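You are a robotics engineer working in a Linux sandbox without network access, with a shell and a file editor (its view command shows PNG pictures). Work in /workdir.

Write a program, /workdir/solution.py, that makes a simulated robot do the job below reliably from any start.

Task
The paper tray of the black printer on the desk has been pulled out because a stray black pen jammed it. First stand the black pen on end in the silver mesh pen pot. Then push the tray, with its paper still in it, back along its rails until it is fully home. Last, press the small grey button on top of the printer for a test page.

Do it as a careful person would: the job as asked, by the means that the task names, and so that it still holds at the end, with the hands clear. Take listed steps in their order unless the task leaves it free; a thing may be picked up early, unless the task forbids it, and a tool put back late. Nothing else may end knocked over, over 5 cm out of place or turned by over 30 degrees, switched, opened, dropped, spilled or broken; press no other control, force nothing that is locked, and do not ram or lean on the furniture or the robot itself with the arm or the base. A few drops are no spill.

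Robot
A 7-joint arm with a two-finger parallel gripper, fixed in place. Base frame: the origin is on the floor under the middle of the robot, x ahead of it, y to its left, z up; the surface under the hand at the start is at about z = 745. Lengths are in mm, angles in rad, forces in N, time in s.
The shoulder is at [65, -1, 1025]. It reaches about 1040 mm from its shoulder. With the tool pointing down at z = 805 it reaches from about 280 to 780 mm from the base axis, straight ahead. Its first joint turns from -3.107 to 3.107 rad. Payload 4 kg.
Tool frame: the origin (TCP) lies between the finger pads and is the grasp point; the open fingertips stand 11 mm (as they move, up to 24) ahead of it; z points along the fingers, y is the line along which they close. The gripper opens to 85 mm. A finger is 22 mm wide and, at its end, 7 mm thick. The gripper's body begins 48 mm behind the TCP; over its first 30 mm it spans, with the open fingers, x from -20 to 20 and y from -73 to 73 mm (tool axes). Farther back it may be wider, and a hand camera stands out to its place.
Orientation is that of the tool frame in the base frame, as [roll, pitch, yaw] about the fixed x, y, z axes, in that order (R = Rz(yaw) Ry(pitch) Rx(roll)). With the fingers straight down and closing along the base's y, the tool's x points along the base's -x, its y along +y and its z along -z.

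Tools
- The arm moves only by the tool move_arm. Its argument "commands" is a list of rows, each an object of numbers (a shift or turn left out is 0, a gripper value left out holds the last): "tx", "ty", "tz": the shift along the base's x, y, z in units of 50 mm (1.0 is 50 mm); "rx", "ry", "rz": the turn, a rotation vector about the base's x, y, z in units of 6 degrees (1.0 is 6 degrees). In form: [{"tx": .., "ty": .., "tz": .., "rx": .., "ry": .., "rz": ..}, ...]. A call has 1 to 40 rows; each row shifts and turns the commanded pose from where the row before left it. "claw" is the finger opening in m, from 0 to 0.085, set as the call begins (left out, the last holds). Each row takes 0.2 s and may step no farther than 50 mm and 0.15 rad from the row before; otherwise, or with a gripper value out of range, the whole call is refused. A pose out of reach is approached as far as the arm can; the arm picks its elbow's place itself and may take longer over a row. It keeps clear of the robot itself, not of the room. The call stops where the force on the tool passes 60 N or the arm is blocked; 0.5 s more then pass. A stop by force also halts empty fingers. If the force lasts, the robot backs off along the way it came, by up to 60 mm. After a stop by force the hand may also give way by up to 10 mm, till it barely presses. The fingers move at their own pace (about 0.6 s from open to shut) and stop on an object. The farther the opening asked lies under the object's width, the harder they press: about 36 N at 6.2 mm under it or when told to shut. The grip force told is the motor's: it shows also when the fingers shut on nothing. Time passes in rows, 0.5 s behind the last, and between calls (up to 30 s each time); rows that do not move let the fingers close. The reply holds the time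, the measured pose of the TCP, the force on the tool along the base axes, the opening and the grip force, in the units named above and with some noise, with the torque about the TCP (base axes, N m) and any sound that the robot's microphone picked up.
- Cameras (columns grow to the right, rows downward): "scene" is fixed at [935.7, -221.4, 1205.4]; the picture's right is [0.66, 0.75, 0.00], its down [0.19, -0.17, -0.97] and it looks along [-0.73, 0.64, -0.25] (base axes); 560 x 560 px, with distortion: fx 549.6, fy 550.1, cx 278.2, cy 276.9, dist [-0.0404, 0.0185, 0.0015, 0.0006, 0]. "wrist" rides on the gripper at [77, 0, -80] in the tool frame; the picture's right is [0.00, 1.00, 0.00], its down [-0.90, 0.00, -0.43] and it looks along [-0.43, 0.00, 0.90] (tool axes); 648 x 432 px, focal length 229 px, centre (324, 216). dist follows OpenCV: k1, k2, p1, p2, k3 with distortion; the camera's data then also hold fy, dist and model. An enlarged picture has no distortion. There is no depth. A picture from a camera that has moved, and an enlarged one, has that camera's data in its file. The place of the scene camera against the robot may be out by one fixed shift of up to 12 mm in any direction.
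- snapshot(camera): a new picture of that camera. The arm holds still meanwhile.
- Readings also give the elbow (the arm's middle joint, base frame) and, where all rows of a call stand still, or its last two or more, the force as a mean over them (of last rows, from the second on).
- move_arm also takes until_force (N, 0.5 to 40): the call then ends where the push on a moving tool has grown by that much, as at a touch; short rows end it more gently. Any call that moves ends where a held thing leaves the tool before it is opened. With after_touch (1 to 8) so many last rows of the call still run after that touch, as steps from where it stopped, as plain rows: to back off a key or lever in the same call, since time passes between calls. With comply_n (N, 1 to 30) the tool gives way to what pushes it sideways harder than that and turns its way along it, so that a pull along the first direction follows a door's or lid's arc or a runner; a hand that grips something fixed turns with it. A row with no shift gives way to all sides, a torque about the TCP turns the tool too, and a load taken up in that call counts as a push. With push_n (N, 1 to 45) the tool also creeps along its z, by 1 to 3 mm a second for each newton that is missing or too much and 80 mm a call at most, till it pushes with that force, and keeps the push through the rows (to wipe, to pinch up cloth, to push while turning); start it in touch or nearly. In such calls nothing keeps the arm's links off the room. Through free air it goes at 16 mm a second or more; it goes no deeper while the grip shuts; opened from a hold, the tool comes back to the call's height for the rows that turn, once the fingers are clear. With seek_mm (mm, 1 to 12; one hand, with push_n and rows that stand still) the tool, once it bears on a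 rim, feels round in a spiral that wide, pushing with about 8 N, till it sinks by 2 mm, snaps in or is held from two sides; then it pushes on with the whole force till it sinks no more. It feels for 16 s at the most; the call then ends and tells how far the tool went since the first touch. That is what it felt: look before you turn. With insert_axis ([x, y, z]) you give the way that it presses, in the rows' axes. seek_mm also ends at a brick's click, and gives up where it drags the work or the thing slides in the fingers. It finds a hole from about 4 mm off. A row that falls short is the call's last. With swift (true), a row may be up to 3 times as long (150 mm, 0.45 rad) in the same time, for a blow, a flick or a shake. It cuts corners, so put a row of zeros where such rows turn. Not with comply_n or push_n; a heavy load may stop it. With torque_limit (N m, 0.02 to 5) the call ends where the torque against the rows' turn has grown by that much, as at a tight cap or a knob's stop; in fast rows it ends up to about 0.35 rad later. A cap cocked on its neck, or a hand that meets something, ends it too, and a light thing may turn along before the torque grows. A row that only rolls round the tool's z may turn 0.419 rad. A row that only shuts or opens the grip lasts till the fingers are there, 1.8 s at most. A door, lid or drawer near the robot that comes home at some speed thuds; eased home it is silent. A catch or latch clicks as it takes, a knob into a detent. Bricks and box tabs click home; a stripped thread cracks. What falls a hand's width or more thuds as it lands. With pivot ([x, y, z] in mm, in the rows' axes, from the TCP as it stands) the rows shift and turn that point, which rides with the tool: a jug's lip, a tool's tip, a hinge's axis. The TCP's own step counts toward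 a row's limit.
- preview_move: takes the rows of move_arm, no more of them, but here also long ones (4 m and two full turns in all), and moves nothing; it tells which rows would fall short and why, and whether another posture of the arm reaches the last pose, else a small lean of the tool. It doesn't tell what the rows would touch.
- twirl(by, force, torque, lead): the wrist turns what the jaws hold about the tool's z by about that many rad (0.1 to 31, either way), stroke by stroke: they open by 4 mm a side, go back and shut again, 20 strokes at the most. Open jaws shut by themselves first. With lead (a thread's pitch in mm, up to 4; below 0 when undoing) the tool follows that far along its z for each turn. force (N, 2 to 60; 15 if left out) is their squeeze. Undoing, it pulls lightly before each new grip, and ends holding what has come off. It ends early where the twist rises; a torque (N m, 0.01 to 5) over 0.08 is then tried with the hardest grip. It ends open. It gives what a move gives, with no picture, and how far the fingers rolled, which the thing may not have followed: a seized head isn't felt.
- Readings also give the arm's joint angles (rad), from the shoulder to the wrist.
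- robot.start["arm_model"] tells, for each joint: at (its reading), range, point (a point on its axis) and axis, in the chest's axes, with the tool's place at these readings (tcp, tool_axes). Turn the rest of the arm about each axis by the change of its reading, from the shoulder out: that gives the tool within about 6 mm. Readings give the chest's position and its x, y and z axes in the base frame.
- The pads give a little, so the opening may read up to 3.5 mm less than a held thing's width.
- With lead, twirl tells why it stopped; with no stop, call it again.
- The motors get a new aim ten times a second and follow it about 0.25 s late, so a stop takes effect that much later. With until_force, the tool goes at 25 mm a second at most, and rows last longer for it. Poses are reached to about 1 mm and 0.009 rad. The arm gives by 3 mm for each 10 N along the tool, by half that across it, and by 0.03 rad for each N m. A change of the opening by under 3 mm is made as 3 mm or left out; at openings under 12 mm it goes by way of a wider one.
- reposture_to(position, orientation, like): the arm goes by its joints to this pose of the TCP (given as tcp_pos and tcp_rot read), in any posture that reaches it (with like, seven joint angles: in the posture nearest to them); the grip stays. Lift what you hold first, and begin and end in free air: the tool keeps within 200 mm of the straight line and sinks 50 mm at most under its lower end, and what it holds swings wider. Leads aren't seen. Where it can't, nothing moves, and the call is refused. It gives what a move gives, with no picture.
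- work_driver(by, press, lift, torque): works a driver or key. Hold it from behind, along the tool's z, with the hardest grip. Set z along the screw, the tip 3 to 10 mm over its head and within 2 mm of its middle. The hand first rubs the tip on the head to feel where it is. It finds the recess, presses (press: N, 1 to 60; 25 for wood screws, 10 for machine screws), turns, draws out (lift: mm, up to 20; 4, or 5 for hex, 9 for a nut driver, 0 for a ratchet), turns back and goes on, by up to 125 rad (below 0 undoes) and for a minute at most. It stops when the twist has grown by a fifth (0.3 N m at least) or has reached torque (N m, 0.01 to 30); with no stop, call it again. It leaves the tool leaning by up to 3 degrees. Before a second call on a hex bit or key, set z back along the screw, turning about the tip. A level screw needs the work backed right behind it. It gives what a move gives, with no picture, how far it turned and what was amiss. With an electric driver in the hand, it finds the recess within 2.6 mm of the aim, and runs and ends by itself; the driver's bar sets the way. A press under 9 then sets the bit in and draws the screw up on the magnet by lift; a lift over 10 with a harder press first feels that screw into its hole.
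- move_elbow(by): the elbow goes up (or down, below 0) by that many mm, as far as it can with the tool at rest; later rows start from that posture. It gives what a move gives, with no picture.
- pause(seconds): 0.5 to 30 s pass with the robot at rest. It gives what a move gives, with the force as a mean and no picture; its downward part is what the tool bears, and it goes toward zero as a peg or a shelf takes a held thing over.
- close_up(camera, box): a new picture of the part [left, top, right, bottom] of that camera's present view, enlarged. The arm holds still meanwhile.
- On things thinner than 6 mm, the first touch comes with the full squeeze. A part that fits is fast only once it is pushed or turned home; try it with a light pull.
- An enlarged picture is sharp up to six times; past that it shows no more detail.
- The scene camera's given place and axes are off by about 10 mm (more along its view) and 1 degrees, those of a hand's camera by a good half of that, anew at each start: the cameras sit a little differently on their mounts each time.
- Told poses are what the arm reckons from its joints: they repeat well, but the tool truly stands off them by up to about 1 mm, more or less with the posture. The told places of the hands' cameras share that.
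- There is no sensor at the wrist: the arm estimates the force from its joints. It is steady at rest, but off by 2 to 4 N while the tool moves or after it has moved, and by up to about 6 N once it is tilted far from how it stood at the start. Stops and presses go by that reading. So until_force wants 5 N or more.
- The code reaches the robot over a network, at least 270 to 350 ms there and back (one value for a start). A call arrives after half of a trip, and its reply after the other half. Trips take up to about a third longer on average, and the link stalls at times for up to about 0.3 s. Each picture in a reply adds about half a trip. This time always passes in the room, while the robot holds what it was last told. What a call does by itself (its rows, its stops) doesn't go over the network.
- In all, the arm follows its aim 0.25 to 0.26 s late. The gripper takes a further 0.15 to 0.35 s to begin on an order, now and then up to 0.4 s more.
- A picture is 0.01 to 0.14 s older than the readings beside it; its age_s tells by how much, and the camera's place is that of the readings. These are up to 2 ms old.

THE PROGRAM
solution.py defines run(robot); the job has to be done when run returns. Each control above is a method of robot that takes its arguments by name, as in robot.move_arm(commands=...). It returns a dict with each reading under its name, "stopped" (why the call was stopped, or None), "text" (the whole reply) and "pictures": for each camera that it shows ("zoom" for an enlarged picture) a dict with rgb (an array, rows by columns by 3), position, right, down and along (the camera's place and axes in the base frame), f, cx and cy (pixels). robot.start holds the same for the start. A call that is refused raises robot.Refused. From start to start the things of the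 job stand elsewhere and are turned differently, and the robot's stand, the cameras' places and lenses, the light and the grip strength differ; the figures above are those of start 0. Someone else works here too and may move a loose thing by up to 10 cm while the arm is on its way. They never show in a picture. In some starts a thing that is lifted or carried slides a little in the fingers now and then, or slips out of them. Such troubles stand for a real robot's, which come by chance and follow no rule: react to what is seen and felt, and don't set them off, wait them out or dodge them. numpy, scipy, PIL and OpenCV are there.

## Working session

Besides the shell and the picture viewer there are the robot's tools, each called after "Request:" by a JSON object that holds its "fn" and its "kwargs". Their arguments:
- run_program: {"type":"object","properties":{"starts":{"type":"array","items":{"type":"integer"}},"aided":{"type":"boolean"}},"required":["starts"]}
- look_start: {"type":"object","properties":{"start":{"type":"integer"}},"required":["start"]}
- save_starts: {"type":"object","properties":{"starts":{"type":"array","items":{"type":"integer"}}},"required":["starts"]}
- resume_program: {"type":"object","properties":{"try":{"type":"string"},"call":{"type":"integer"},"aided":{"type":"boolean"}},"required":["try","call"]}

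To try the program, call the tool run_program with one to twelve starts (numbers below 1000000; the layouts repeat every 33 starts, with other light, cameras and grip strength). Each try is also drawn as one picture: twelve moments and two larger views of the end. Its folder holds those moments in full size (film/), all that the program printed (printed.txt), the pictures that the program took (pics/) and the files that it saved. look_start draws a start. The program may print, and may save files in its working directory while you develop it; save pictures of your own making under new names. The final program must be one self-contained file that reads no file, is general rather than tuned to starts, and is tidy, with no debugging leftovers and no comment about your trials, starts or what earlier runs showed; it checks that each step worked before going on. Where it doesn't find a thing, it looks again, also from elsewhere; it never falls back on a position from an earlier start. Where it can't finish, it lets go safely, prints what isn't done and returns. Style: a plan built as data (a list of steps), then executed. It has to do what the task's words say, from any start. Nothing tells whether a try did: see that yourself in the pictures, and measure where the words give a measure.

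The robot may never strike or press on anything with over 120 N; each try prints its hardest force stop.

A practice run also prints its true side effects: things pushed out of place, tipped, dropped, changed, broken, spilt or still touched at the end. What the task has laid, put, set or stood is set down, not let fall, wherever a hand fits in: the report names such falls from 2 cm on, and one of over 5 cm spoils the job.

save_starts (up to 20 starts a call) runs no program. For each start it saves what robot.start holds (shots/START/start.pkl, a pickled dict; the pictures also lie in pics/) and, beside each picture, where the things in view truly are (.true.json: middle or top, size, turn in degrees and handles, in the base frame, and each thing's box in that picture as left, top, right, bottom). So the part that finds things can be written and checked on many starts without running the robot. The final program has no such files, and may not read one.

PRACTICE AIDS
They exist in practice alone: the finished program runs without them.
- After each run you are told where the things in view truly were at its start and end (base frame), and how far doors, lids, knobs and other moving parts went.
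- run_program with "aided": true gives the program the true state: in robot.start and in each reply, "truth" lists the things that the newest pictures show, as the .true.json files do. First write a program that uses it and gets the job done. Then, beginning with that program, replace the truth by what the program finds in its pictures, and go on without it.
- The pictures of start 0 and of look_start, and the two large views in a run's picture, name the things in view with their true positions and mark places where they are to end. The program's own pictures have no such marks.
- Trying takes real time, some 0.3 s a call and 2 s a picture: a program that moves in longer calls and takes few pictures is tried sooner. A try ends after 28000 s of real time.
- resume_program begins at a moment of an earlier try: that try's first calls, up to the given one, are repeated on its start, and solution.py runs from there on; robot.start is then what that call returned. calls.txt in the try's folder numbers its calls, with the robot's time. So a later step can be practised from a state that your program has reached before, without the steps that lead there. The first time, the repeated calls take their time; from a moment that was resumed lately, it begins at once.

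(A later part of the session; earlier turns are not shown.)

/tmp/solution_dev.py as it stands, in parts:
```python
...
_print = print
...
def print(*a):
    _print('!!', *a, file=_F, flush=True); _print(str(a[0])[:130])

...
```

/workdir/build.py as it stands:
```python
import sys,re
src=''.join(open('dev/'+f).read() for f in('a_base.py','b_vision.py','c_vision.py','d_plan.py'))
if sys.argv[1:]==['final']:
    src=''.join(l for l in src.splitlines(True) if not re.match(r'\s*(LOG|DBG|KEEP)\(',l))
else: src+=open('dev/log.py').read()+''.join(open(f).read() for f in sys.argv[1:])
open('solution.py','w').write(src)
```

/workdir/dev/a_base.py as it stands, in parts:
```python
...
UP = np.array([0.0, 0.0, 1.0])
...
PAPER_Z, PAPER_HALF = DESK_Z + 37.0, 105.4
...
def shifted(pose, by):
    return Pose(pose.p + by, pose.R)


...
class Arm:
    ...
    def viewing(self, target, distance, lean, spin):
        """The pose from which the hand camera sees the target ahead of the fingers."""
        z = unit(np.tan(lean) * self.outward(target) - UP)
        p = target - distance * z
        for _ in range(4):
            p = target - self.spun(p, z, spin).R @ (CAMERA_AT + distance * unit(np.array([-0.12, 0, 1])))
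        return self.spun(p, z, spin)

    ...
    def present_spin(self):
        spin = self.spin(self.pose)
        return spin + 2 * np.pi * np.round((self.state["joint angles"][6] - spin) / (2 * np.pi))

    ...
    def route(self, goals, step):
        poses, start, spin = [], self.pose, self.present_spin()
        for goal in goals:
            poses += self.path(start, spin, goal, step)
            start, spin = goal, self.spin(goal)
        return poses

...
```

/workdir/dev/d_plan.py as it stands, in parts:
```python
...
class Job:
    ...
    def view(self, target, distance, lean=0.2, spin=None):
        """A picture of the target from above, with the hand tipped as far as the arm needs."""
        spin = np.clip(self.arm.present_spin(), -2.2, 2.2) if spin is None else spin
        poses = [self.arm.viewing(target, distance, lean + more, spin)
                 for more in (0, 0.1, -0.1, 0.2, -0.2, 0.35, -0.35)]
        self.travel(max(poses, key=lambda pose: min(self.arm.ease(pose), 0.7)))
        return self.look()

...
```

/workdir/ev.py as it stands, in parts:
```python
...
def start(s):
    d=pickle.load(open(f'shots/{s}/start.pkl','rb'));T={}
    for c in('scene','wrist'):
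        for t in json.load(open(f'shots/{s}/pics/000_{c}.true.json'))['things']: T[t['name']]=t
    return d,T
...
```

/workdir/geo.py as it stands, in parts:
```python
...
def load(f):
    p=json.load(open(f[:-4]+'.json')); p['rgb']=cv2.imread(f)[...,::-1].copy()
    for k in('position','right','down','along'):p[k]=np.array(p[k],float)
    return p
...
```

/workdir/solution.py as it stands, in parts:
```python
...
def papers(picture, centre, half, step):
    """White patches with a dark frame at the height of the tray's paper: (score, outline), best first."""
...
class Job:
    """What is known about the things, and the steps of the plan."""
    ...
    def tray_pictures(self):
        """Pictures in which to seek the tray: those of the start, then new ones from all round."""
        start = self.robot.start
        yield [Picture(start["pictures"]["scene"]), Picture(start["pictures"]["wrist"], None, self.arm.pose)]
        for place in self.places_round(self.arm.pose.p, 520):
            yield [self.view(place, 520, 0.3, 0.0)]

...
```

```bash
cd /workdir && python - <<'E'
import pickle,glob,numpy as np,os
import solution as S
rows=[]
for f in glob.glob('shots/*/start.pkl'):
    s=pickle.load(open(f,'rb'))
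    rows.append((int(f.split('/')[1]),s))
for n,s in sorted(rows,key=lambda r:(r[0]%33,r[0])):
    print(n,n%33,s['tcp_pos'],np.round(s['tcp_rot'],2).tolist(),np.round(s['joint angles'],2).tolist(),s['elbow'])
E
```

```text
0 0 [155.0, 342.9, 1176.4] [3.14, 0.0, -3.14] [1.31, 0.1, 0.02, 1.33, -0.0, 1.7, 1.85] [76.0, 41.0, 1443.0]
33 0 [168.7, 336.4, 1183.4] [-3.14, 0.0, -3.14] [1.26, 0.1, 0.0, 1.31, 0.0, 1.73, 1.89] [78.0, 39.1, 1442.9]
66 0 [447.9, 104.0, 1127.3] [-3.14, 0.0, -3.14] [-0.44, 0.36, -1.03, 1.34, 0.3, 1.61, 2.59] [185.1, -67.0, 1421.0]
99 0 [58.3, 371.0, 1178.7] [-3.14, 0.0, -3.14] [1.63, 0.14, 0.08, 1.28, -0.01, 1.72, 1.58] [62.0, 60.9, 1441.0]
1 1 [180.1, 330.3, 1191.9] [3.14, 0.0, 3.14] [1.23, 0.1, 0.02, 1.28, -0.0, 1.76, 1.92] [78.9, 38.0, 1443.0]
34 1 [-2.6, 376.4, 1128.1] [3.14, 0.0, -3.14] [1.73, 0.16, -0.0, 1.42, 0.0, 1.56, 1.41] [55.0, 67.1, 1440.0]
67 1 [200.9, 318.2, 1127.5] [3.14, 0.0, -3.14] [1.15, 0.08, 0.0, 1.51, 0.0, 1.55, 1.99] [78.8, 28.9, 1444.3]
100 1 [-45.6, 373.6, 1165.1] [3.14, 0.0, -3.14] [1.45, 0.22, -0.52, 1.26, 0.11, 1.69, 1.19] [77.0, 85.9, 1436.1]
2 2 [338.5, 310.8, 1170.4] [3.14, 0.0, -3.14] [0.89, 0.25, 0.08, 1.17, -0.02, 1.72, 2.32] [130.0, 78.9, 1432.0]
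35 2 [208.0, 313.4, 1127.6] [-3.14, 0.0, -3.14] [1.12, 0.08, -0.0, 1.52, 0.0, 1.55, 2.02] [78.8, 27.0, 1444.1]
3 3 [178.2, 387.6, 1127.9] [3.14, 0.0, 3.14] [1.28, 0.22, 0.01, 1.35, -0.0, 1.57, 1.87] [91.0, 85.0, 1436.2]
4 4 [88.3, 364.9, 1127.8] [3.14, 0.0, -3.14] [1.49, 0.12, 0.0, 1.47, 0.0, 1.55, 1.65] [69.0, 50.0, 1442.0]
862 4 [-16.0, 375.9, 1128.2] [-3.14, -0.0, 3.14] [1.64, 0.17, -0.16, 1.41, 0.03, 1.56, 1.35] [61.1, 71.0, 1440.1]
5 5 [376.8, 0.1, 1127.9] [-3.14, 0.0, 3.14] [1.96, -0.62, 1.15, 1.62, 0.57, 1.77, 2.37] [158.9, -217.1, 1371.1]
6 6 [283.7, -246.9, 1181.8] [3.14, 0.0, -3.14] [-0.38, 0.04, 0.49, 1.38, -0.02, 1.72, -2.27] [78.2, -14.2, 1445.0]
7 7 [256.1, -275.8, 1166.0] [3.14, 0.0, -3.14] [-0.95, 0.06, 0.01, 1.41, 0.0, 1.67, -2.18] [70.0, -24.1, 1445.2]
8 8 [148.3, -346.0, 1127.9] [-3.14, 0.0, -3.14] [-1.31, 0.1, 0.02, 1.49, -0.0, 1.55, -1.81] [66.0, -41.9, 1442.9]
9 9 [124.0, 355.6, 1128.2] [3.14, 0.0, -3.14] [1.39, 0.11, -0.0, 1.48, 0.0, 1.55, 1.75] [73.8, 44.8, 1443.0]
10 10 [157.4, 397.8, 1127.2] [3.14, 0.0, -3.14] [1.4, 0.23, 0.1, 1.34, -0.02, 1.58, 1.84] [80.9, 93.1, 1435.2]
11 11 [383.1, 179.9, 1127.9] [3.14, 0.0, -3.14] [-0.03, 0.18, -0.66, 1.44, 0.11, 1.56, 2.52] [130.1, -8.9, 1440.0]
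12 12 [161.8, 339.4, 1185.0] [3.14, 0.0, 3.14] [1.27, 0.11, -0.0, 1.3, 0.0, 1.74, 1.87] [78.0, 41.0, 1443.0]
13 13 [21.9, 375.2, 1190.7] [3.14, 0.0, 3.14] [1.45, 0.18, -0.28, 1.21, 0.05, 1.76, 1.42] [74.0, 71.0, 1438.9]
14 14 [427.4, 171.2, 1127.6] [3.14, 0.0, 3.14] [-0.01, 0.27, -0.62, 1.34, 0.16, 1.58, 2.56] [167.9, -8.0, 1430.9]
15 15 [227.2, 299.8, 1207.0] [-3.14, 0.0, -3.14] [1.06, 0.09, 0.0, 1.25, 0.0, 1.8, 2.08] [83.0, 30.2, 1444.0]
16 16 [376.3, -17.3, 1198.7] [3.14, 0.0, -3.14] [1.87, -0.47, 1.22, 1.38, 0.46, 1.9, 2.61] [123.9, -173.2, 1402.9]
17 17 [456.6, 56.1, 1127.7] [3.14, 0.0, -3.14] [2.35, -0.55, 1.58, 1.39, 0.55, 1.72, 2.46] [218.0, -143.2, 1388.1]
18 18 [240.3, -289.6, 1189.5] [-3.14, 0.0, 3.14] [-0.65, 0.07, 0.41, 1.33, -0.03, 1.74, -2.09] [80.9, -24.2, 1443.9]
19 19 [110.5, 359.6, 1152.3] [3.14, 0.0, -3.14] [1.47, 0.12, 0.05, 1.4, -0.0, 1.63, 1.72] [70.1, 47.9, 1443.1]
20 20 [375.7, 15.2, 1127.3] [-3.14, 0.0, -3.14] [1.88, -0.46, 1.25, 1.62, 0.44, 1.67, 2.52] [124.9, -171.0, 1404.2]
21 21 [280.1, -251.2, 1193.8] [3.14, 0.0, -3.14] [-0.46, 0.05, 0.43, 1.34, -0.02, 1.76, -2.26] [78.9, -16.1, 1445.0]
22 22 [348.5, 142.9, 1220.9] [3.14, 0.0, 3.14] [0.44, 0.04, -0.01, 1.25, 0.0, 1.84, 2.68] [79.0, 3.1, 1445.1]
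23 23 [428.7, 151.7, 1187.0] [-3.14, 0.0, 3.14] [0.0, 0.26, -0.56, 1.14, 0.14, 1.77, 2.62] [164.0, -6.1, 1431.9]
24 24 [358.8, 114.4, 1196.5] [-3.14, 0.0, 3.14] [2.17, -0.31, 1.36, 1.38, 0.32, 1.82, 2.4] [139.1, -96.0, 1427.0]
25 25 [88.5, 365.4, 1199.4] [3.14, 0.0, -3.14] [1.59, 0.14, 0.12, 1.22, -0.02, 1.79, 1.67] [63.8, 58.8, 1441.1]
26 26 [306.8, -216.4, 1205.6] [3.14, 0.0, -3.14] [-0.31, 0.04, 0.45, 1.3, -0.02, 1.8, -2.39] [79.1, -12.1, 1445.0]
27 27 [231.2, 296.4, 1127.7] [3.14, 0.0, -3.14] [1.02, 0.07, -0.03, 1.53, 0.0, 1.55, 2.1] [79.0, 21.1, 1445.2]
28 28 [447.4, 107.2, 1127.4] [3.14, 0.0, -3.14] [-0.48, 0.4, -1.17, 1.34, 0.37, 1.63, 2.52] [197.3, -82.0, 1414.2]
29 29 [-57.9, 371.0, 1127.7] [-3.14, 0.0, 3.14] [1.4, 0.23, -0.63, 1.38, 0.14, 1.58, 1.13] [82.0, 90.0, 1435.0]
30 30 [446.8, 107.9, 1127.5] [3.14, 0.0, 3.14] [-0.42, 0.36, -1.03, 1.34, 0.3, 1.62, 2.58] [185.1, -66.1, 1421.1]
31 31 [167.9, 337.0, 1127.7] [-3.14, 0.0, -3.14] [1.26, 0.09, 0.0, 1.5, 0.0, 1.55, 1.88] [77.1, 36.0, 1444.0]
32 32 [377.1, 263.4, 1127.7] [-3.14, 0.0, 3.14] [0.66, 0.24, -0.05, 1.32, 0.01, 1.58, 2.44] [141.0, 55.0, 1434.0]
```

```bash
cd /workdir && cat > chk_start.py <<'E'
import pickle,glob,numpy as np,os,sys,json
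import solution as S
class R: 
    class Refused(Exception): pass
fs=sorted(glob.glob('shots/*/start.pkl'),key=lambda f:int(f.split('/')[1]))
if len(sys.argv)>1: fs=[f'shots/{n}/start.pkl' for n in sys.argv[1:]]
for f in fs:
    r=R(); r.start=pickle.load(open(f,'rb')); j=S.Job(r)
    pics=next(j.tray_pictures())
    found=[(k,)+p for k,pic in enumerate(pics) for p in S.papers(pic,j.arm.shoulder,950,3.0)]
    print(f.split('/')[1],[(k,round(float(s),2),np.round(o.mean(0)[:2]).astype(int).tolist()) for k,s,o in sorted(found,key=lambda p:-p[1])])
E
python chk_start.py
```

```text
0 [(1, 1.0, [471, 580]), (0, 1.0, [505, 612]), (1, 0.51, [205, 182])]
1 [(0, 1.0, [386, 613]), (1, 1.0, [384, 586])]
2 [(0, 1.0, [391, 619]), (1, 1.0, [383, 583]), (1, 0.38, [849, -551]), (1, 0.29, [934, 81])]
3 [(0, 1.0, [421, 611]), (1, 1.0, [356, 586])]
4 [(0, 1.0, [386, 655]), (1, 0.99, [358, 620]), (1, 0.46, [105, -128]), (1, 0.29, [132, 222])]
5 [(0, 1.0, [608, -379]), (1, 1.0, [617, -421])]
6 [(0, 1.0, [586, -444]), (1, 1.0, [589, -422]), (1, 0.34, [646, -757]), (0, 0.32, [951, -59])]
7 [(0, 1.0, [582, -400]), (1, 0.95, [615, -388]), (0, 0.38, [920, 800]), (0, 0.27, [944, 33]), (1, 0.24, [605, -732])]
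8 [(0, 1.0, [622, -354]), (1, 1.0, [614, -385]), (1, 0.91, [67, 67])]
9 [(0, 0.99, [389, 603]), (1, 0.96, [375, 595]), (1, 0.29, [-32, -94])]
10 [(0, 1.0, [373, 603]), (1, 1.0, [363, 587]), (1, 0.63, [350, -140]), (1, 0.38, [108, -72])]
11 [(1, 0.99, [383, 586]), (0, 0.94, [453, 609]), (0, 0.64, [838, 109]), (1, 0.27, [895, -45])]
12 [(0, 1.0, [452, 645]), (1, 1.0, [405, 575]), (1, 0.29, [185, 196])]
13 [(0, 0.99, [443, 687]), (1, 0.98, [500, 556])]
14 [(0, 1.0, [398, 599]), (1, 1.0, [397, 611]), (1, 0.3, [894, -629]), (1, 0.29, [901, -43])]
15 [(0, 0.97, [430, 651]), (1, 0.93, [447, 676]), (0, 0.68, [389, -56])]
16 [(0, 1.0, [589, -469]), (1, 1.0, [591, -436])]
17 [(0, 1.0, [472, 601]), (1, 1.0, [459, 584]), (1, 0.48, [717, 709])]
18 [(0, 1.0, [634, -456]), (1, 0.99, [638, -443]), (0, 0.25, [966, -105])]
19 [(0, 1.0, [471, 668]), (1, 0.59, [489, 515])]
20 [(0, 1.0, [614, -450]), (1, 0.99, [630, -450])]
21 [(0, 1.0, [680, -407]), (1, 1.0, [655, -388])]
22 [(0, 1.0, [400, 607]), (1, 1.0, [380, 579]), (1, 0.52, [875, -73]), (1, 0.48, [689, 793]), (0, 0.23, [212, 210])]
23 [(0, 1.0, [404, 669]), (1, 1.0, [370, 650]), (1, 0.5, [904, -29]), (1, 0.39, [911, -658]), (1, 0.24, [796, 663])]
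24 [(0, 1.0, [384, 718]), (1, 1.0, [389, 668])]
25 [(0, 1.0, [407, 563]), (1, 1.0, [369, 571]), (1, 0.5, [-32, -184]), (1, 0.41, [110, -137]), (0, 0.3, [34, 898])]
26 [(0, 1.0, [613, -354]), (1, 0.97, [596, -382])]
27 [(0, 1.0, [458, 605]), (1, 1.0, [422, 619])]
28 [(1, 1.0, [391, 598]), (0, 0.92, [411, 607]), (1, 0.64, [374, -151]), (1, 0.58, [678, 757]), (1, 0.5, [900, -79])]
29 [(0, 0.99, [358, 619]), (1, 0.77, [394, 558])]
30 [(1, 1.0, [443, 596]), (0, 1.0, [441, 606])]
31 [(0, 1.0, [394, 623]), (1, 1.0, [386, 585]), (1, 0.64, [112, -117])]
32 [(0, 1.0, [373, 654]), (1, 1.0, [386, 665]), (1, 0.74, [688, 775]), (1, 0.29, [846, -536]), (1, 0.25, [932, 97])]
33 [(0, 1.0, [511, 616]), (1, 1.0, [489, 599])]
34 [(0, 1.0, [397, 607]), (1, 0.61, [399, 542])]
35 [(0, 1.0, [366, 659]), (1, 1.0, [394, 624]), (1, 0.87, [108, -125])]
66 [(0, 1.0, [522, 573]), (1, 1.0, [495, 606]), (1, 0.37, [923, -73])]
67 [(0, 1.0, [407, 617]), (1, 0.97, [396, 619]), (1, 0.79, [102, -108])]
99 [(0, 0.97, [509, 648]), (1, 0.92, [523, 536]), (1, 0.5, [-134, 100]), (1, 0.26, [7, -193])]
100 [(0, 0.97, [405, 594]), (1, 0.86, [399, 541])]
862 [(0, 0.98, [354, 636]), (0, 0.64, [601, 54]), (1, 0.44, [387, 569])]
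```

View /workdir/runs/029_start862/pics/000_scene.png

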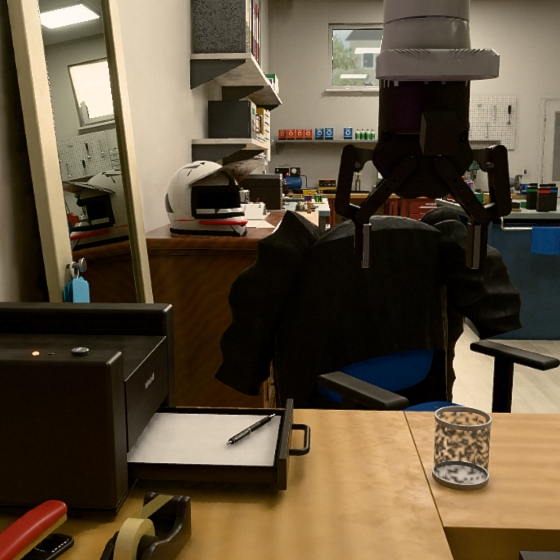

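```bash
cd /workdir && cat > dev/x_blk.py <<'E'

def run(robot):
    job = Job(robot); arm = job.arm
    mv = robot.move_arm
    def show(s):
        _print(s['tcp_pos'], np.round(s['tcp_rot'],2).tolist(), np.round(s['joint angles'],2).tolist(), s['elbow'], s['stopped'], '|', s['text'][:10])
    show({**robot.start, 'stopped': None, 'text': ''})
    goal = arm.viewing(np.array([354., 636, PAPER_Z]), 400, 0.3, 1.6)
    _print('goal', goal.p.round(), goal.R[:, 2].round(2), arm.present_spin())
    poses = arm.route([goal], 35)
    _print([p.p.round().tolist() for p in poses[:4]])
    rows = []
    for a, b in zip([arm.pose] + poses, poses):
        shift, twist = b.p - a.p, Rotation.from_matrix(b.R @ a.R.T).as_rotvec()
        rows.append(dict(zip(("tx", "ty", "tz", "rx", "ry", "rz"), np.concatenate([shift / 50, twist / np.radians(6)]).tolist())))
    r = robot.preview_move(commands=rows); _print({k: v for k, v in r.items() if k != 'pictures'})
    for k in range(2):
        try: job.view(np.array([354., 636, PAPER_Z]), 400, 0.3, 1.6)
        except Failure as e: _print(e)
        show(arm.state)
    _print(arm.state['text'])
    try:
        arm.state = robot.reposture_to(position=goal.p.tolist(), orientation=Rotation.from_matrix(goal.R).as_euler('xyz').tolist())
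        show(arm.state)
    except robot.Refused as e: _print(e)
E
python build.py dev/x_blk.py
```

```text
(no output)
```

Request:
{"fn": "run_program", "kwargs": {"starts": [862], "aided": true}}

```text
start 862: the program ran to its end; ended at 5 s after 4 calls; force stops 0; side effects: none; picture: runs/031_start862/film.png
truly, at the start (base frame, mm): pen middle [422.0, 567.0, 787.0], turned -27.0 degrees; pen pot middle [350.0, 250.0, 794.0], turned 90.0 degrees; laser printer paper tray middle [390.0, 621.0, 774.0], slid to 220.0 (shut 0.0, open 246.0); laser printer print button middle [233.0, 775.0, 964.0], slid to -0.0 (shut 0.0, open 3.0); mobile phone middle [-95.0, 392.0, 751.0], turned 90.0 degrees; invoice middle [-50.0, 470.0, 746.0], turned 170.0 degrees
truly, at the end (base frame, mm): pen middle [422.0, 567.0, 787.0], turned -27.0 degrees; pen pot middle [350.0, 250.0, 794.0], turned 90.0 degrees; laser printer paper tray middle [390.0, 621.0, 774.0], slid to 220.0 (shut 0.0, open 246.0); laser printer print button middle [233.0, 775.0, 964.0], slid to -0.0 (shut 0.0, open 3.0); mobile phone middle [-95.0, 392.0, 751.0], turned 90.0 degrees; invoice middle [-50.0, 470.0, 746.0], turned 170.0 degrees
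truly, parts that move: laser printer paper tray slides from 0 (shut) to 246 (open) mm: 220 at the start, 220 to 220 on the way, 220 at the end; laser printer print button slides from 0 (shut) to 3 (open) mm: -0 at the start, -0 to -0 on the way, -0 at the end
d; another posture of the arm reaches the last pose)", 'truth': [{'name': 'pen', 'centre': [422.0, 567.0, 787.0], 'size': [142.0, 12.0, 10.0], 'yaw': -27.0, 'tilt': 0, 'foot_top_z': [782.0, 792.0]}, {'name': 'pen pot', 'centre': [350.0, 250.0, 794.0], 'size': [80.0, 80.0, 98.0], 'yaw': 90.0, 'tilt': 0, 'foot_top_z': [745.0, 843.0]}, {'name': 'laser printer paper tray', 'centre': [390.0, 621.0, 774.0], 'handles': [[390.0, 479.0, 785.0]], 'moves': 'slides', 'axis': [0.0, -1.0, 0.0], 'now': 220.0, 'shut_open': [0.0, 246.0]}, {'name': 'laser printer print button', 'centre': [233.0, 775.0, 964.0], 'handles': [[233.0, 775.0, 968.0]], 'moves': 'slides', 'axis': [0.0, 0.0, -1.0], 'now': -0.0, 'shut_open': [0.0, 3.0]}, {'name': 'mobile phone', 'centre': [-95.0, 392.0, 751.0], 'size': [73.0, 152.0, 9.0], 'yaw': 90.0, 'tilt': 0, 'foot_top_z': [747.0, 756.0]}, {'name': 'invoice', 'centre': [-50.0, 470.0, 746.0], 'size': [210.0, 297.0, 2.0], 'yaw': 170.0, 'tilt': 0, 'foot_top_z': [745.0, 747.0]}]}
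the arm stopped in row 3: the arm was blocked (arm near the robot's body)
[-15.2, 376.5, 1128.1] [-3.14, -0.0, 3.14] [1.63, 0.17, -0.16, 1.41, 0.03, 1.56, 1.35] [61.1, 71.0, 1440.1] stopped in row 3: the arm was blocked (arm near the robot's body); the commanded pose is now the measured one | time: 1.7

the arm stopped in row 3: the arm was blocked (arm near the robot's body)
[-13.2, 377.5, 1127.7] [3.14, -0.0, 3.14] [1.62, 0.17, -0.17, 1.41, 0.03, 1.56, 1.35] [61.9, 72.0, 1438.8] stopped in row 3: the arm was blocked (arm near the robot's body); the commanded pose is now the measured one | time: 3.0

time: 3.0
tcp_pos: [-13.2, 377.5, 1127.7]
tcp_rot: [3.14, -0.002, 3.136]
ft_force: [-1.9, -1.7, 0.5]
wrist_torque: [0.31, -0.2, 0.02]
width: 85.3
finger_force: 0.0
joint angles: [1.621, 0.173, -0.171, 1.407, 0.028, 1.562, 1.347]
elbow: [61.9, 72.0, 1438.8]
out of reach, approached as far as the arm can: row 3 (row 3: the arm would meet the robot's body; short by 33.0 mm and 0.052 rad)
joints allow a turn about the tool's z of: [0.873, -0.873]
chest position: [-0.0, 0.0, 1024.8]
chest axes: [[1.0, 0.0, 0.0001], [0.0, 1.0, 0.0], [-0.0001, 0.0, 1.0]]
stops so far: 2
stopped in row 3: the arm was blocked (arm near the robot's body); the commanded pose is now the measured one
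[-34.9, 388.2, 1116.8] [3.14, -0.05, 3.09] [1.6, 0.2, -0.22, 1.41, -0.0, 1.51, 1.27] [62.8, 82.0, 1437.0] the arm was blocked (arm near the robot's body); the commanded pose is now the measured one | time: 4.6
```

```bash
cd /workdir && head -c 2500 runs/031_start862/printed.txt; echo; grep -n -i mast dev/*.py notes* 2>/dev/null | head; ls; python - <<'E'
import pickle,numpy as np
s=pickle.load(open('shots/862/start.pkl','rb'))
print(s['text'])
print(s['arm_model'])
E
```

```text
[-16.0, 375.9, 1128.2] [-3.14, -0.0, 3.14] [1.64, 0.17, -0.16, 1.41, 0.03, 1.56, 1.35] [61.1, 71.0, 1440.1] None | 
goal [ 341.  538. 1084.] [ 0.12  0.27 -0.96] 1.3703495351992812
[[14.0, 389.0, 1124.0], [44.0, 403.0, 1121.0], [73.0, 416.0, 1117.0], [103.0, 430.0, 1113.0]]
{'stopped': None, 'text': "would fall short: row 2 (row 2: the arm would meet the robot's body; short by 32.0 mm and 0.052 rad; another posture of the arm reaches the last pose)", 'would fall short': "row 2 (row 2: the arm would meet the robot's body; short by 32.0 mm and 0.052 rad; another posture of the arm reaches the last pose)", 'truth': [{'name': 'pen', 'centre': [422.0, 567.0, 787.0], 'size': [142.0, 12.0, 10.0], 'yaw': -27.0, 'tilt': 0, 'foot_top_z': [782.0, 792.0]}, {'name': 'pen pot', 'centre': [350.0, 250.0, 794.0], 'size': [80.0, 80.0, 98.0], 'yaw': 90.0, 'tilt': 0, 'foot_top_z': [745.0, 843.0]}, {'name': 'laser printer paper tray', 'centre': [390.0, 621.0, 774.0], 'handles': [[390.0, 479.0, 785.0]], 'moves': 'slides', 'axis': [0.0, -1.0, 0.0], 'now': 220.0, 'shut_open': [0.0, 246.0]}, {'name': 'laser printer print button', 'centre': [233.0, 775.0, 964.0], 'handles': [[233.0, 775.0, 968.0]], 'moves': 'slides', 'axis': [0.0, 0.0, -1.0], 'now': -0.0, 'shut_open': [0.0, 3.0]}, {'name': 'mobile phone', 'centre': [-95.0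, 392.0, 751.0], 'size': [73.0, 152.0, 9.0], 'yaw': 90.0, 'tilt': 0, 'foot_top_z': [747.0, 756.0]}, {'name': 'invoice', 'centre': [-50.0, 470.0, 746.0], 'size': [210.0, 297.0, 2.0], 'yaw': 170.0, 'tilt': 0, 'foot_top_z': [745.0, 747.0]}]}
the arm stopped in row 3: the arm was blocked (arm near the robot's body)
[-15.2, 376.5, 1128.1] [-3.14, -0.0, 3.14] [1.63, 0.17, -0.16, 1.41, 0.03, 1.56, 1.35] [61.1, 71.0, 1440.1] stopped in row 3: the arm was blocked (arm near the robot's body); the commanded pose is now the measured one | time: 1.7

the arm stopped in row 3: the arm was blocked (arm near the robot's body)
[-13.2, 377.5, 1127.7] [3.14, -0.0, 3.14] [1.62, 0.17, -0.17, 1.41, 0.03, 1.56, 1.35] [61.9, 72.0, 1438.8] stopped in row 3: the arm was blocked (arm near the robot's body); the commanded pose is now the measured one | time: 3.0

time: 3.0
tcp_pos: [-13.2, 377.5, 1127.7]
tcp_rot: [3.14, -0.002, 3.136]
ft_force: [-1.9, -1.7, 0.5]
wrist_torque: [0.31, -0.2, 0.02]
width: 85.3
finger_force: 0.0
joint angles: [1.621, 0.173, -0.171, 1.407, 0.028, 1.562, 1.347]
elbow: [61.9, 72.0, 1438.8]
out of reach, approached as far as the arm can: row 3 (row 3: the arm would mee
dev/a_base.py:265:        """Bring back an elbow that has wandered towards the mast on the left or the joints' limits."""
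dev/a_base.py:267:        to_mast = joints[0] > 0.5 and joints[2] > 0.45
dev/a_base.py:268:        if to_mast or abs(joints[2]) > (1.25 if joints[1] > 0 else 0.5):
__pycache__
build.py
cams.py
chk_start.py
dev
dev_bak1
dev_bak2
e1.py
e10.py
e11.py
e12.py
e2.py
e3.py
e4.py
e5.py
e6.py
e7.py
e8.py
e9.py
ev.py
final_v1.py
final_v2.py
geo.py
lg.sh
m2.py
mont.py
mv.py
my
pics
qs.py
runs
shots
shots.py
sm.py
solution.py
start0
t1.py
t10.py
t11.py
t12.py
t2.py
t3.py
t4.py
t5.py
t6.py
t7.py
t8.py
t9.py
tab.py
time: 0.0
tcp_pos: [-16.0, 375.9, 1128.2]
tcp_rot: [-3.141, -0.001, 3.14]
ft_force: [0.0, 0.0, 0.0]
wrist_torque: [0.0, 0.0, 0.0]
width: 85.3
finger_force: 0.0
joint angles: [1.639, 0.171, -0.159, 1.408, 0.026, 1.564, 1.346]
elbow: [61.1, 71.0, 1440.1]
chest position: [0.1, 0.0, 1024.8]
chest axes: [[1.0, 0.0, 0.0], [0.0, 1.0, 0.0], [0.0, 0.0, 1.0]]
{'at': [1.63799, 0.17122, -0.15848, 1.409, 0.02531, 1.56364, 1.3453], 'range': [[-3.05433, 3.05433], [-2.19911, 2.19911], [-3.05433, 3.05433], [0.03491, 2.53073], [-3.05433, 3.05433], [-2.04204, 2.04204], [-3.05433, 3.05433]], 'point': [[60.0, 0.0, -128.4], [65.4, 0.4, 0.0], [69.3, 36.6, 207.3], [60.7, 70.9, 414.8], [8.2, 272.7, 413.4], [-15.4, 376.0, 412.7], [-15.8, 375.9, 245.2]], 'axis': [[0.0, 0.0, 1.0], [-0.9977, -0.0672, 0.0], [0.0115, -0.17, -0.9854], [-0.9748, -0.2215, 0.0269], [0.2218, -0.9751, 0.0073], [-0.9751, -0.2218, 0.0016], [0.0015, 0.0004, 1.0]], 'slides': [False, False, False, False, False, False, False], 'tcp': [-16.1, 375.8, 103.2], 'tool_axes': [[-1.0, 0.0018, 0.0015], [0.0018, 1.0, -0.0004], [-0.0015, -0.0004, -1.0]]}
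```

View /workdir/runs/029_start862/pics/000_wrist.png

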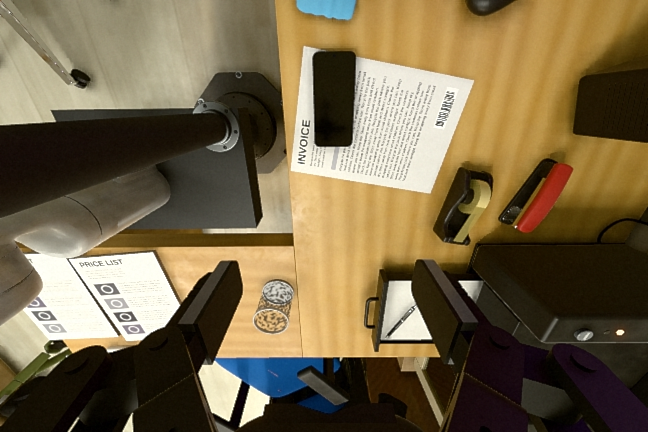

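```bash
cd /workdir && ls runs | sed 's/.*start//' | sort -n | uniq | tr '\n' ' '; cat > dev/x_blk.py <<'E'

def run(robot):
    job = Job(robot); arm = job.arm
    def show(s):
        _print(s['tcp_pos'], np.round(s['tcp_rot'],2).tolist(), np.round(s['joint angles'],2).tolist(), s['elbow'], s['stopped'])
    def pv(name, rows):
        r = robot.preview_move(commands=rows); _print(name, r['text'][:110].replace("the arm would meet the robot's body", 'BODY'))
    for k in ('tx', 'ty', 'tz', 'rx', 'ry', 'rz'):
        for v in (0.1, 0.9, -0.9):
            pv(f'{k} {v}', [{k: v}] * 3)
    pv('zero', [{}])
    pv('long', [{'tx': 4, 'ty': 2}])
E
python build.py dev/x_blk.py
```

```text
0 1 2 3 4 5 6 7 8 9 10 11 12 13 14 15 16 17 18 19 20 21 22 23 24 25 26 27 28 29 30 31 32 101 104 117 123 129 141 154 182 194 233 278 298 333 369 404 456 501 537 574 610 646 682 718 754 790 826 862 898 
```

Request:
{"fn": "run_program", "kwargs": {"starts": [862], "aided": true}}

```text
start 862: the program ran to its end; ended at 7 s after 20 calls; force stops 0; side effects: none; picture: runs/032_start862/film.png
truly, at the start (base frame, mm): pen middle [422.0, 567.0, 787.0], turned -27.0 degrees; pen pot middle [350.0, 250.0, 794.0], turned 90.0 degrees; laser printer paper tray middle [390.0, 621.0, 774.0], slid to 220.0 (shut 0.0, open 246.0); laser printer print button middle [233.0, 775.0, 964.0], slid to -0.0 (shut 0.0, open 3.0); mobile phone middle [-95.0, 392.0, 751.0], turned 90.0 degrees; invoice middle [-50.0, 470.0, 746.0], turned 170.0 degrees
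truly, at the end (base frame, mm): pen middle [422.0, 567.0, 787.0], turned -27.0 degrees; pen pot middle [350.0, 250.0, 794.0], turned 90.0 degrees; laser printer paper tray middle [390.0, 621.0, 774.0], slid to 220.0 (shut 0.0, open 246.0); laser printer print button middle [233.0, 775.0, 964.0], slid to -0.0 (shut 0.0, open 3.0); mobile phone middle [-95.0, 392.0, 751.0], turned 90.0 degrees; invoice middle [-50.0, 470.0, 746.0], turned 170.0 degrees
truly, parts that move: laser printer paper tray slides from 0 (shut) to 246 (open) mm: 220 at the start, 220 to 220 on the way, 220 at the end; laser printer print button slides from 0 (shut) to 3 (open) mm: -0 at the start, -0 to -0 on the way, -0 at the end
tx 0.1 every row is in reach
tx 0.9 would fall short: row 2 (row 2: BODY; short by 45.0 mm and 0.0 rad; another pos
tx -0.9 would fall short: row 1, 2, 3 (row 1: BODY; short by 41.0 mm and 0.0 rad; anoth
ty 0.1 every row is in reach
ty 0.9 would fall short: row 1, 2, 3 (row 1: BODY; short by 34.0 mm and 0.0 rad; anoth
ty -0.9 would fall short: row 1, 2, 3 (row 1: BODY; short by 45.0 mm and 0.0 rad; no cl
tz 0.1 would fall short: row 1, 2, 3 (row 1: BODY; short by 4.0 mm and 0.0 rad; anothe
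tz 0.9 would fall short: row 1, 2, 3 (row 1: BODY; short by 45.0 mm and 0.0 rad; no cl
tz -0.9 every row is in reach
rx 0.1 every row is in reach
rx 0.9 would fall short: row 1, 2, 3 (row 1: BODY; short by 0.0 mm and 0.087 rad; anot
rx -0.9 would fall short: row 2, 3 (row 2: BODY; short by 0.0 mm and 0.087 rad; another
ry 0.1 every row is in reach
ry 0.9 every row is in reach
ry -0.9 would fall short: row 1, 2, 3 (row 1: BODY; short by 0.0 mm and 0.087 rad; anot
rz 0.1 every row is in reach
rz 0.9 every row is in reach
rz -0.9 every row is in reach
zero every row is in reach
long would fall short: row 1 (row 1: BODY; short by 210.0 mm and 0.0 rad; another po
```

```bash
cd /workdir && cat > dev/x_blk.py <<'E'

def run(robot):
    job = Job(robot); arm = job.arm
    def pv(goals):
        poses = arm.route(goals, 35); rows = []
        for a, b in zip([arm.pose] + poses, poses):
            shift, twist = b.p - a.p, Rotation.from_matrix(b.R @ a.R.T).as_rotvec()
            rows.append(dict(zip(("tx", "ty", "tz", "rx", "ry", "rz"), np.concatenate([shift / 50, twist / np.radians(6)]).tolist())))
        r = robot.preview_move(commands=rows)
        t = r.get('would fall short')
        return 'ok' if not t else t.split(' (')[0][:14] + ('B' if 'body' in t else '?')
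    goal = arm.viewing(np.array([390., 620, PAPER_Z]), 400, 0.3, 1.6)
    _print(np.round(robot.start['joint angles'], 2).tolist(), 'direct', pv([goal]))
    _print('dip', [pv([shifted(arm.pose, -d * UP), goal]) for d in (10, 20, 40, 60, 80)])
    mid = arm.route([goal], 35); mid = mid[len(mid) // 2]
    _print('dip+mid', [pv([shifted(arm.pose, -d * UP), shifted(mid, -d * UP), goal]) for d in (20, 40, 60)])
E
python build.py dev/x_blk.py; cat > starts_near.py <<'E'
import pickle,glob,numpy as np
for f in sorted(glob.glob('shots/*/start.pkl'),key=lambda f:int(f.split('/')[1])):
    s=pickle.load(open(f,'rb'))
    if s['tcp_pos'][0]<70: print(f.split('/')[1],s['tcp_pos'],np.round(s['joint angles'],2).tolist())
E
```

```text
(no output)
```

Request:
{"fn": "run_program", "kwargs": {"starts": [862,34,100,99], "aided": true}}

```text
start 862: the program ran to its end; ended at 4 s after 9 calls; force stops 0; side effects: none; picture: runs/033_start862/film.png
truly, at the start (base frame, mm): pen middle [422.0, 567.0, 787.0], turned -27.0 degrees; pen pot middle [350.0, 250.0, 794.0], turned 90.0 degrees; laser printer paper tray middle [390.0, 621.0, 774.0], slid to 220.0 (shut 0.0, open 246.0); laser printer print button middle [233.0, 775.0, 964.0], slid to -0.0 (shut 0.0, open 3.0); mobile phone middle [-95.0, 392.0, 751.0], turned 90.0 degrees; invoice middle [-50.0, 470.0, 746.0], turned 170.0 degrees
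truly, at the end (base frame, mm): pen middle [422.0, 567.0, 787.0], turned -27.0 degrees; pen pot middle [350.0, 250.0, 794.0], turned 90.0 degrees; laser printer paper tray middle [390.0, 621.0, 774.0], slid to 220.0 (shut 0.0, open 246.0); laser printer print button middle [233.0, 775.0, 964.0], slid to -0.0 (shut 0.0, open 3.0); mobile phone middle [-95.0, 392.0, 751.0], turned 90.0 degrees; invoice middle [-50.0, 470.0, 746.0], turned 170.0 degrees
truly, parts that move: laser printer paper tray slides from 0 (shut) to 246 (open) mm: 220 at the start, 220 to 220 on the way, 220 at the end; laser printer print button slides from 0 (shut) to 3 (open) mm: -0 at the start, -0 to -0 on the way, -0 at the end
[1.64, 0.17, -0.16, 1.41, 0.03, 1.56, 1.35] direct row 2B
dip ['row 3B', 'ok', 'ok', 'ok', 'row 2B']
dip+mid ['ok', 'ok', 'ok']

start 34: the program ran to its end; ended at 3 s after 9 calls; force stops 0; side effects: none; picture: runs/033_start34/film.png
truly, at the start (base frame, mm): pen middle [425.0, 581.0, 787.0], turned 165.0 degrees; pen pot middle [350.0, 200.0, 794.0], turned 90.0 degrees; laser printer paper tray middle [390.0, 571.0, 774.0], slid to 220.0 (shut 0.0, open 246.0); laser printer print button middle [233.0, 725.0, 964.0], slid to -0.0 (shut 0.0, open 3.0); invoice middle [-50.0, 420.0, 746.0], turned 170.0 degrees; mobile phone middle [-95.0, 342.0, 751.0], turned 90.0 degrees; computer power button middle [-82.0, 767.0, 1055.0], slid to -0.0 (shut 0.0, open 3.0); tape dispenser middle [100.0, 610.0, 781.0], turned 170.0 degrees
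truly, at the end (base frame, mm): pen middle [425.0, 581.0, 787.0], turned 165.0 degrees; pen pot middle [350.0, 200.0, 794.0], turned 90.0 degrees; laser printer paper tray middle [390.0, 571.0, 774.0], slid to 220.0 (shut 0.0, open 246.0); laser printer print button middle [233.0, 725.0, 964.0], slid to -0.0 (shut 0.0, open 3.0); invoice middle [-50.0, 420.0, 746.0], turned 170.0 degrees; mobile phone middle [-95.0, 342.0, 751.0], turned 90.0 degrees; computer power button middle [-82.0, 767.0, 1055.0], slid to -0.0 (shut 0.0, open 3.0); tape dispenser middle [100.0, 610.0, 781.0], turned 170.0 degrees
truly, parts that move: laser printer paper tray slides from 0 (shut) to 246 (open) mm: 220 at the start, 220 to 220 on the way, 220 at the end; laser printer print button slides from 0 (shut) to 3 (open) mm: -0 at the start, -0 to -0 on the way, -0 at the end; computer power button slides from 0 (shut) to 3 (open) mm: -0 at the start, -0 to -0 on the way, -0 at the end
[1.73, 0.16, -0.0, 1.42, 0.0, 1.56, 1.41] direct row 1, 2, 3, 4B
dip ['ok', 'ok', 'ok', 'ok', 'ok']
dip+mid ['ok', 'ok', 'ok']

start 100: the program ran to its end; ended at 3 s after 9 calls; force stops 0; side effects: none; picture: runs/033_start100/film.png
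truly, at the start (base frame, mm): pen middle [425.0, 581.0, 787.0], turned 165.0 degrees; pen pot middle [350.0, 200.0, 794.0], turned 90.0 degrees; laser printer paper tray middle [390.0, 571.0, 774.0], slid to 220.0 (shut 0.0, open 246.0); laser printer print button middle [233.0, 725.0, 964.0], slid to -0.0 (shut 0.0, open 3.0); mobile phone middle [-95.0, 342.0, 751.0], turned 90.0 degrees; invoice middle [-50.0, 420.0, 746.0], turned 170.0 degrees
truly, at the end (base frame, mm): pen middle [425.0, 581.0, 787.0], turned 165.0 degrees; pen pot middle [350.0, 200.0, 794.0], turned 90.0 degrees; laser printer paper tray middle [390.0, 571.0, 774.0], slid to 220.0 (shut 0.0, open 246.0); laser printer print button middle [233.0, 725.0, 964.0], slid to -0.0 (shut 0.0, open 3.0); mobile phone middle [-95.0, 342.0, 751.0], turned 90.0 degrees; invoice middle [-50.0, 420.0, 746.0], turned 170.0 degrees
truly, parts that move: laser printer paper tray slides from 0 (shut) to 246 (open) mm: 220 at the start, 220 to 220 on the way, 220 at the end; laser printer print button slides from 0 (shut) to 3 (open) mm: -0 at the start, -0 to -0 on the way, -0 at the end
[1.45, 0.22, -0.52, 1.26, 0.11, 1.69, 1.19] direct ok
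dip ['ok', 'ok', 'ok', 'ok', 'ok']
dip+mid ['ok', 'ok', 'ok']

start 99: the program ran to its end; ended at 3 s after 9 calls; force stops 0; side effects: none; picture: runs/033_start99/film.png
truly, at the start (base frame, mm): pen middle [455.0, 566.0, 787.0], turned -11.0 degrees; pen pot middle [450.0, 200.0, 794.0], turned 90.0 degrees; laser printer paper tray middle [490.0, 571.0, 774.0], slid to 220.0 (shut 0.0, open 246.0); laser printer print button middle [333.0, 725.0, 964.0], slid to -0.0 (shut 0.0, open 3.0); computer power button middle [18.0, 767.0, 1055.0], slid to -0.0 (shut 0.0, open 3.0); mobile phone middle [5.0, 342.0, 751.0], turned 90.0 degrees; invoice middle [50.0, 420.0, 746.0], turned 170.0 degrees
truly, at the end (base frame, mm): pen middle [455.0, 566.0, 787.0], turned -11.0 degrees; pen pot middle [450.0, 200.0, 794.0], turned 90.0 degrees; laser printer paper tray middle [490.0, 571.0, 774.0], slid to 220.0 (shut 0.0, open 246.0); laser printer print button middle [333.0, 725.0, 964.0], slid to -0.0 (shut 0.0, open 3.0); computer power button middle [18.0, 767.0, 1055.0], slid to -0.0 (shut 0.0, open 3.0); mobile phone middle [5.0, 342.0, 751.0], turned 90.0 degrees; invoice middle [50.0, 420.0, 746.0], turned 170.0 degrees
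truly, parts that move: laser printer paper tray slides from 0 (shut) to 246 (open) mm: 220 at the start, 220 to 220 on the way, 220 at the end; laser printer print button slides from 0 (shut) to 3 (open) mm: -0 at the start, -0 to -0 on the way, -0 at the end; computer power button slides from 0 (shut) to 3 (open) mm: -0 at the start, -0 to -0 on the way, -0 at the end
[1.63, 0.14, 0.08, 1.28, -0.01, 1.72, 1.58] direct ok
dip ['ok', 'ok', 'ok', 'ok', 'ok']
dip+mid ['ok', 'ok', 'ok']
```

```bash
cd /workdir && cp -r dev dev_bak3 && grep -n "def follow" -A 24 dev/a_base.py && grep -n "def travel" -A 20 dev/d_plan.py && grep -n "def tray_pictures" -A 8 dev/d_plan.py && grep -n "def find_pot" -A 12 dev/d_plan.py && grep -n "def find_pen" -A 24 dev/d_plan.py
```

```text
276:    def follow(self, poses, **options):
277-        """Run through the poses; returns False if a call ended early."""
278-        rows = []
279-        for a, b in zip([self.pose] + poses, poses):
280-            shift, twist = b.p - a.p, Rotation.from_matrix(b.R @ a.R.T).as_rotvec()
281-            parts = int(max(np.linalg.norm(shift) / 48, np.linalg.norm(twist) / 0.14)) + 1
282-            values = np.concatenate([shift / 50, twist / np.radians(6)]) / parts
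283-            rows += [dict(zip(("tx", "ty", "tz", "rx", "ry", "rz"), values.tolist()))] * parts
284-        for first in range(0, len(rows), 40):
285-            self.state = self.robot.move_arm(commands=rows[first:first + 40], **options)
286-            LOG(self, rows[first:first + 40], options)
287-            if self.state["stopped"]:
288-                return False
289-        return True
290-
291-    def route(self, goals, step):
292-        poses, start, spin = [], self.pose, self.present_spin()
293-        for goal in goals:
294-            poses += self.path(start, spin, goal, step)
295-            start, spin = goal, self.spin(goal)
296-        return poses
297-
298-    def go(self, *goals, step=35.0, **options):
299-        """Move through free air by way of the goals, and check the arrival."""
300-        if not self.follow(self.route(goals, step), **options):
142:    def travel(self, *goals, opening=None):
143-        """Go through the goals by the lowest way that keeps the hand and the pen clear."""
144-        arm, shape = self.arm, self.shape(opening)
145-        if self.clearance(placed(arm.pose, shape)) > 60 and arm.pose.p[2] > BUTTON_Z:
146-            arm.settle()
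147-        given = [arm.pose, *goals]
148-        wanted = min(25, *(self.clearance(placed(pose, shape)) for pose in given)) - 2
149-        ease = min(0.1, *map(arm.ease, given)) - 0.1
150-        detours = sorted(itertools.product(DESK_Z + np.arange(120, 400, 40), (0, 40, 90, 160)), key=sum)
151-        for room, (height, back) in itertools.product((wanted, min(wanted, 2)), detours):
152-            way = [arm.drawn_up(pose, height, back) for pose in given[:2]] + given[1:]
153-            poses = arm.route(way, 15)
154-            if (min(map(arm.ease, poses)) > ease
155-                    and self.clearance(np.vstack([placed(pose, shape) for pose in poses])) > room):
156-                claw = {} if opening is None else {"claw": opening / 1000}
157-                LOG(f"travel {height} {back} room {room:.0f}")
158-                return arm.go(*way, **claw)
159-        raise Failure("there is no free way")
160-
161-    def places_round(self, near, radius):
162-        """Places on the desk all round the robot, those near the given point first."""
172:    def tray_pictures(self):
173-        """Pictures in which to seek the tray: those of the start, then new ones from all round."""
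174-        start = self.robot.start
175-        yield [Picture(start["pictures"]["scene"]), Picture(start["pictures"]["wrist"], None, self.arm.pose)]
176-        for place in self.places_round(self.arm.pose.p, 520):
177-            yield [self.view(place, 520, 0.3, 0.0)]
178-
179-    def find_tray(self):
180-        for pictures in self.tray_pictures():
211:    def find_pot(self):
212-        """Look for the pot where it last stood, or else from the tray outwards."""
213-        front = self.tray.world([0, -150, DESK_Z])
214-        places = [front] + self.places_round(front, 430)
215-        for place in places if self.pot is None else [self.pot] + places:
216-            pot = pot_in(self.view(at_height(place, POT_RIM_Z), 290), place, 260)
217-            LOG(f"pot {pot}")
218-            if pot is not None:
219-                self.pot = pot
220-                return
221-        raise Failure("the pen pot is not in sight")
222-
223-    def look_into_pot(self):
239:    def find_pen(self):
240-        """Look for the pen on the paper, in the pot and on the desk."""
241-        if self.holds_pen():
242-            self.lay_pen_down()
243-        elif self.grasp is not None:
244-            self.arm.grip(self.grasp.opening)
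245-        self.pen, self.grasp, self.pen_in_pot = None, None, False
246-        middle = self.paper_middle()
247-        between = at_height((middle + self.pot) / 2, DESK_Z)
248-        for lean, spin in ((0.25, None), (0.55, 0.0), (0.0, 0.0)):
249-            self.pen = lying_pen(self.view(middle, 300, lean, spin), self.tray, PAPER_Z, middle, 170)
250-            if self.pen is not None:
251-                return
252-            self.pen_in_pot = pen_stands(self.look_into_pot(), self.pot)
253-            if self.pen_in_pot:
254-                return
255-            for place in (self.pot, between):
256-                self.pen = lying_pen(self.view(place, 360, lean, spin), self.tray, DESK_Z, place, 330)
257-                if self.pen is not None:
258-                    return
259-        raise Failure("the pen is not in sight")
260-
261-    def hover_over_pen(self):
262-        """Bring the open fingers over the pen, following it if it lies elsewhere; returns the grasp."""
263-        for _ in range(3):
```

Request:
{"fn": "save_starts", "kwargs": {"starts": [1024,1025,1026,1027,1032,1033,1035,1036,1038,1042,1048,1050,1052,1054,1056,1057,1058,1059,1060,1065]}}

```text
shots/1024: start.pkl, pics/000_scene.true.json, pics/000_wrist.true.json
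shots/1025: start.pkl, pics/000_scene.true.json, pics/000_wrist.true.json
shots/1026: start.pkl, pics/000_scene.true.json, pics/000_wrist.true.json
shots/1027: start.pkl, pics/000_scene.true.json, pics/000_wrist.true.json
shots/1032: start.pkl, pics/000_scene.true.json, pics/000_wrist.true.json
shots/1033: start.pkl, pics/000_scene.true.json, pics/000_wrist.true.json
shots/1035: start.pkl, pics/000_scene.true.json, pics/000_wrist.true.json
shots/1036: start.pkl, pics/000_scene.true.json, pics/000_wrist.true.json
shots/1038: start.pkl, pics/000_scene.true.json, pics/000_wrist.true.json
shots/1042: start.pkl, pics/000_scene.true.json, pics/000_wrist.true.json
shots/1048: start.pkl, pics/000_scene.true.json, pics/000_wrist.true.json
shots/1050: start.pkl, pics/000_scene.true.json, pics/000_wrist.true.json
shots/1052: start.pkl, pics/000_scene.true.json, pics/000_wrist.true.json
shots/1054: start.pkl, pics/000_scene.true.json, pics/000_wrist.true.json
shots/1056: start.pkl, pics/000_scene.true.json, pics/000_wrist.true.json
shots/1057: start.pkl, pics/000_scene.true.json, pics/000_wrist.true.json
shots/1058: start.pkl, pics/000_scene.true.json, pics/000_wrist.true.json
shots/1059: start.pkl, pics/000_scene.true.json, pics/000_wrist.true.json
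shots/1060: start.pkl, pics/000_scene.true.json, pics/000_wrist.true.json
shots/1065: start.pkl, pics/000_scene.true.json, pics/000_wrist.true.json
```

Request:
{"fn": "save_starts", "kwargs": {"starts": [1066,1068,1069,1071,1075,1081,1083,1085,1087,1089,1090,1091,1092,1093,1098,1099,1101,1102,1104,1108]}}

```text
shots/1066: start.pkl, pics/000_scene.true.json, pics/000_wrist.true.json
shots/1068: start.pkl, pics/000_scene.true.json, pics/000_wrist.true.json
shots/1069: start.pkl, pics/000_scene.true.json, pics/000_wrist.true.json
shots/1071: start.pkl, pics/000_scene.true.json, pics/000_wrist.true.json
shots/1075: start.pkl, pics/000_scene.true.json, pics/000_wrist.true.json
shots/1081: start.pkl, pics/000_scene.true.json, pics/000_wrist.true.json
shots/1083: start.pkl, pics/000_scene.true.json, pics/000_wrist.true.json
shots/1085: start.pkl, pics/000_scene.true.json, pics/000_wrist.true.json
shots/1087: start.pkl, pics/000_scene.true.json, pics/000_wrist.true.json
shots/1089: start.pkl, pics/000_scene.true.json, pics/000_wrist.true.json
shots/1090: start.pkl, pics/000_scene.true.json, pics/000_wrist.true.json
shots/1091: start.pkl, pics/000_scene.true.json, pics/000_wrist.true.json
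shots/1092: start.pkl, pics/000_scene.true.json, pics/000_wrist.true.json
shots/1093: start.pkl, pics/000_scene.true.json, pics/000_wrist.true.json
shots/1098: start.pkl, pics/000_scene.true.json, pics/000_wrist.true.json
shots/1099: start.pkl, pics/000_scene.true.json, pics/000_wrist.true.json
shots/1101: start.pkl, pics/000_scene.true.json, pics/000_wrist.true.json
shots/1102: start.pkl, pics/000_scene.true.json, pics/000_wrist.true.json
shots/1104: start.pkl, pics/000_scene.true.json, pics/000_wrist.true.json
shots/1108: start.pkl, pics/000_scene.true.json, pics/000_wrist.true.json
```

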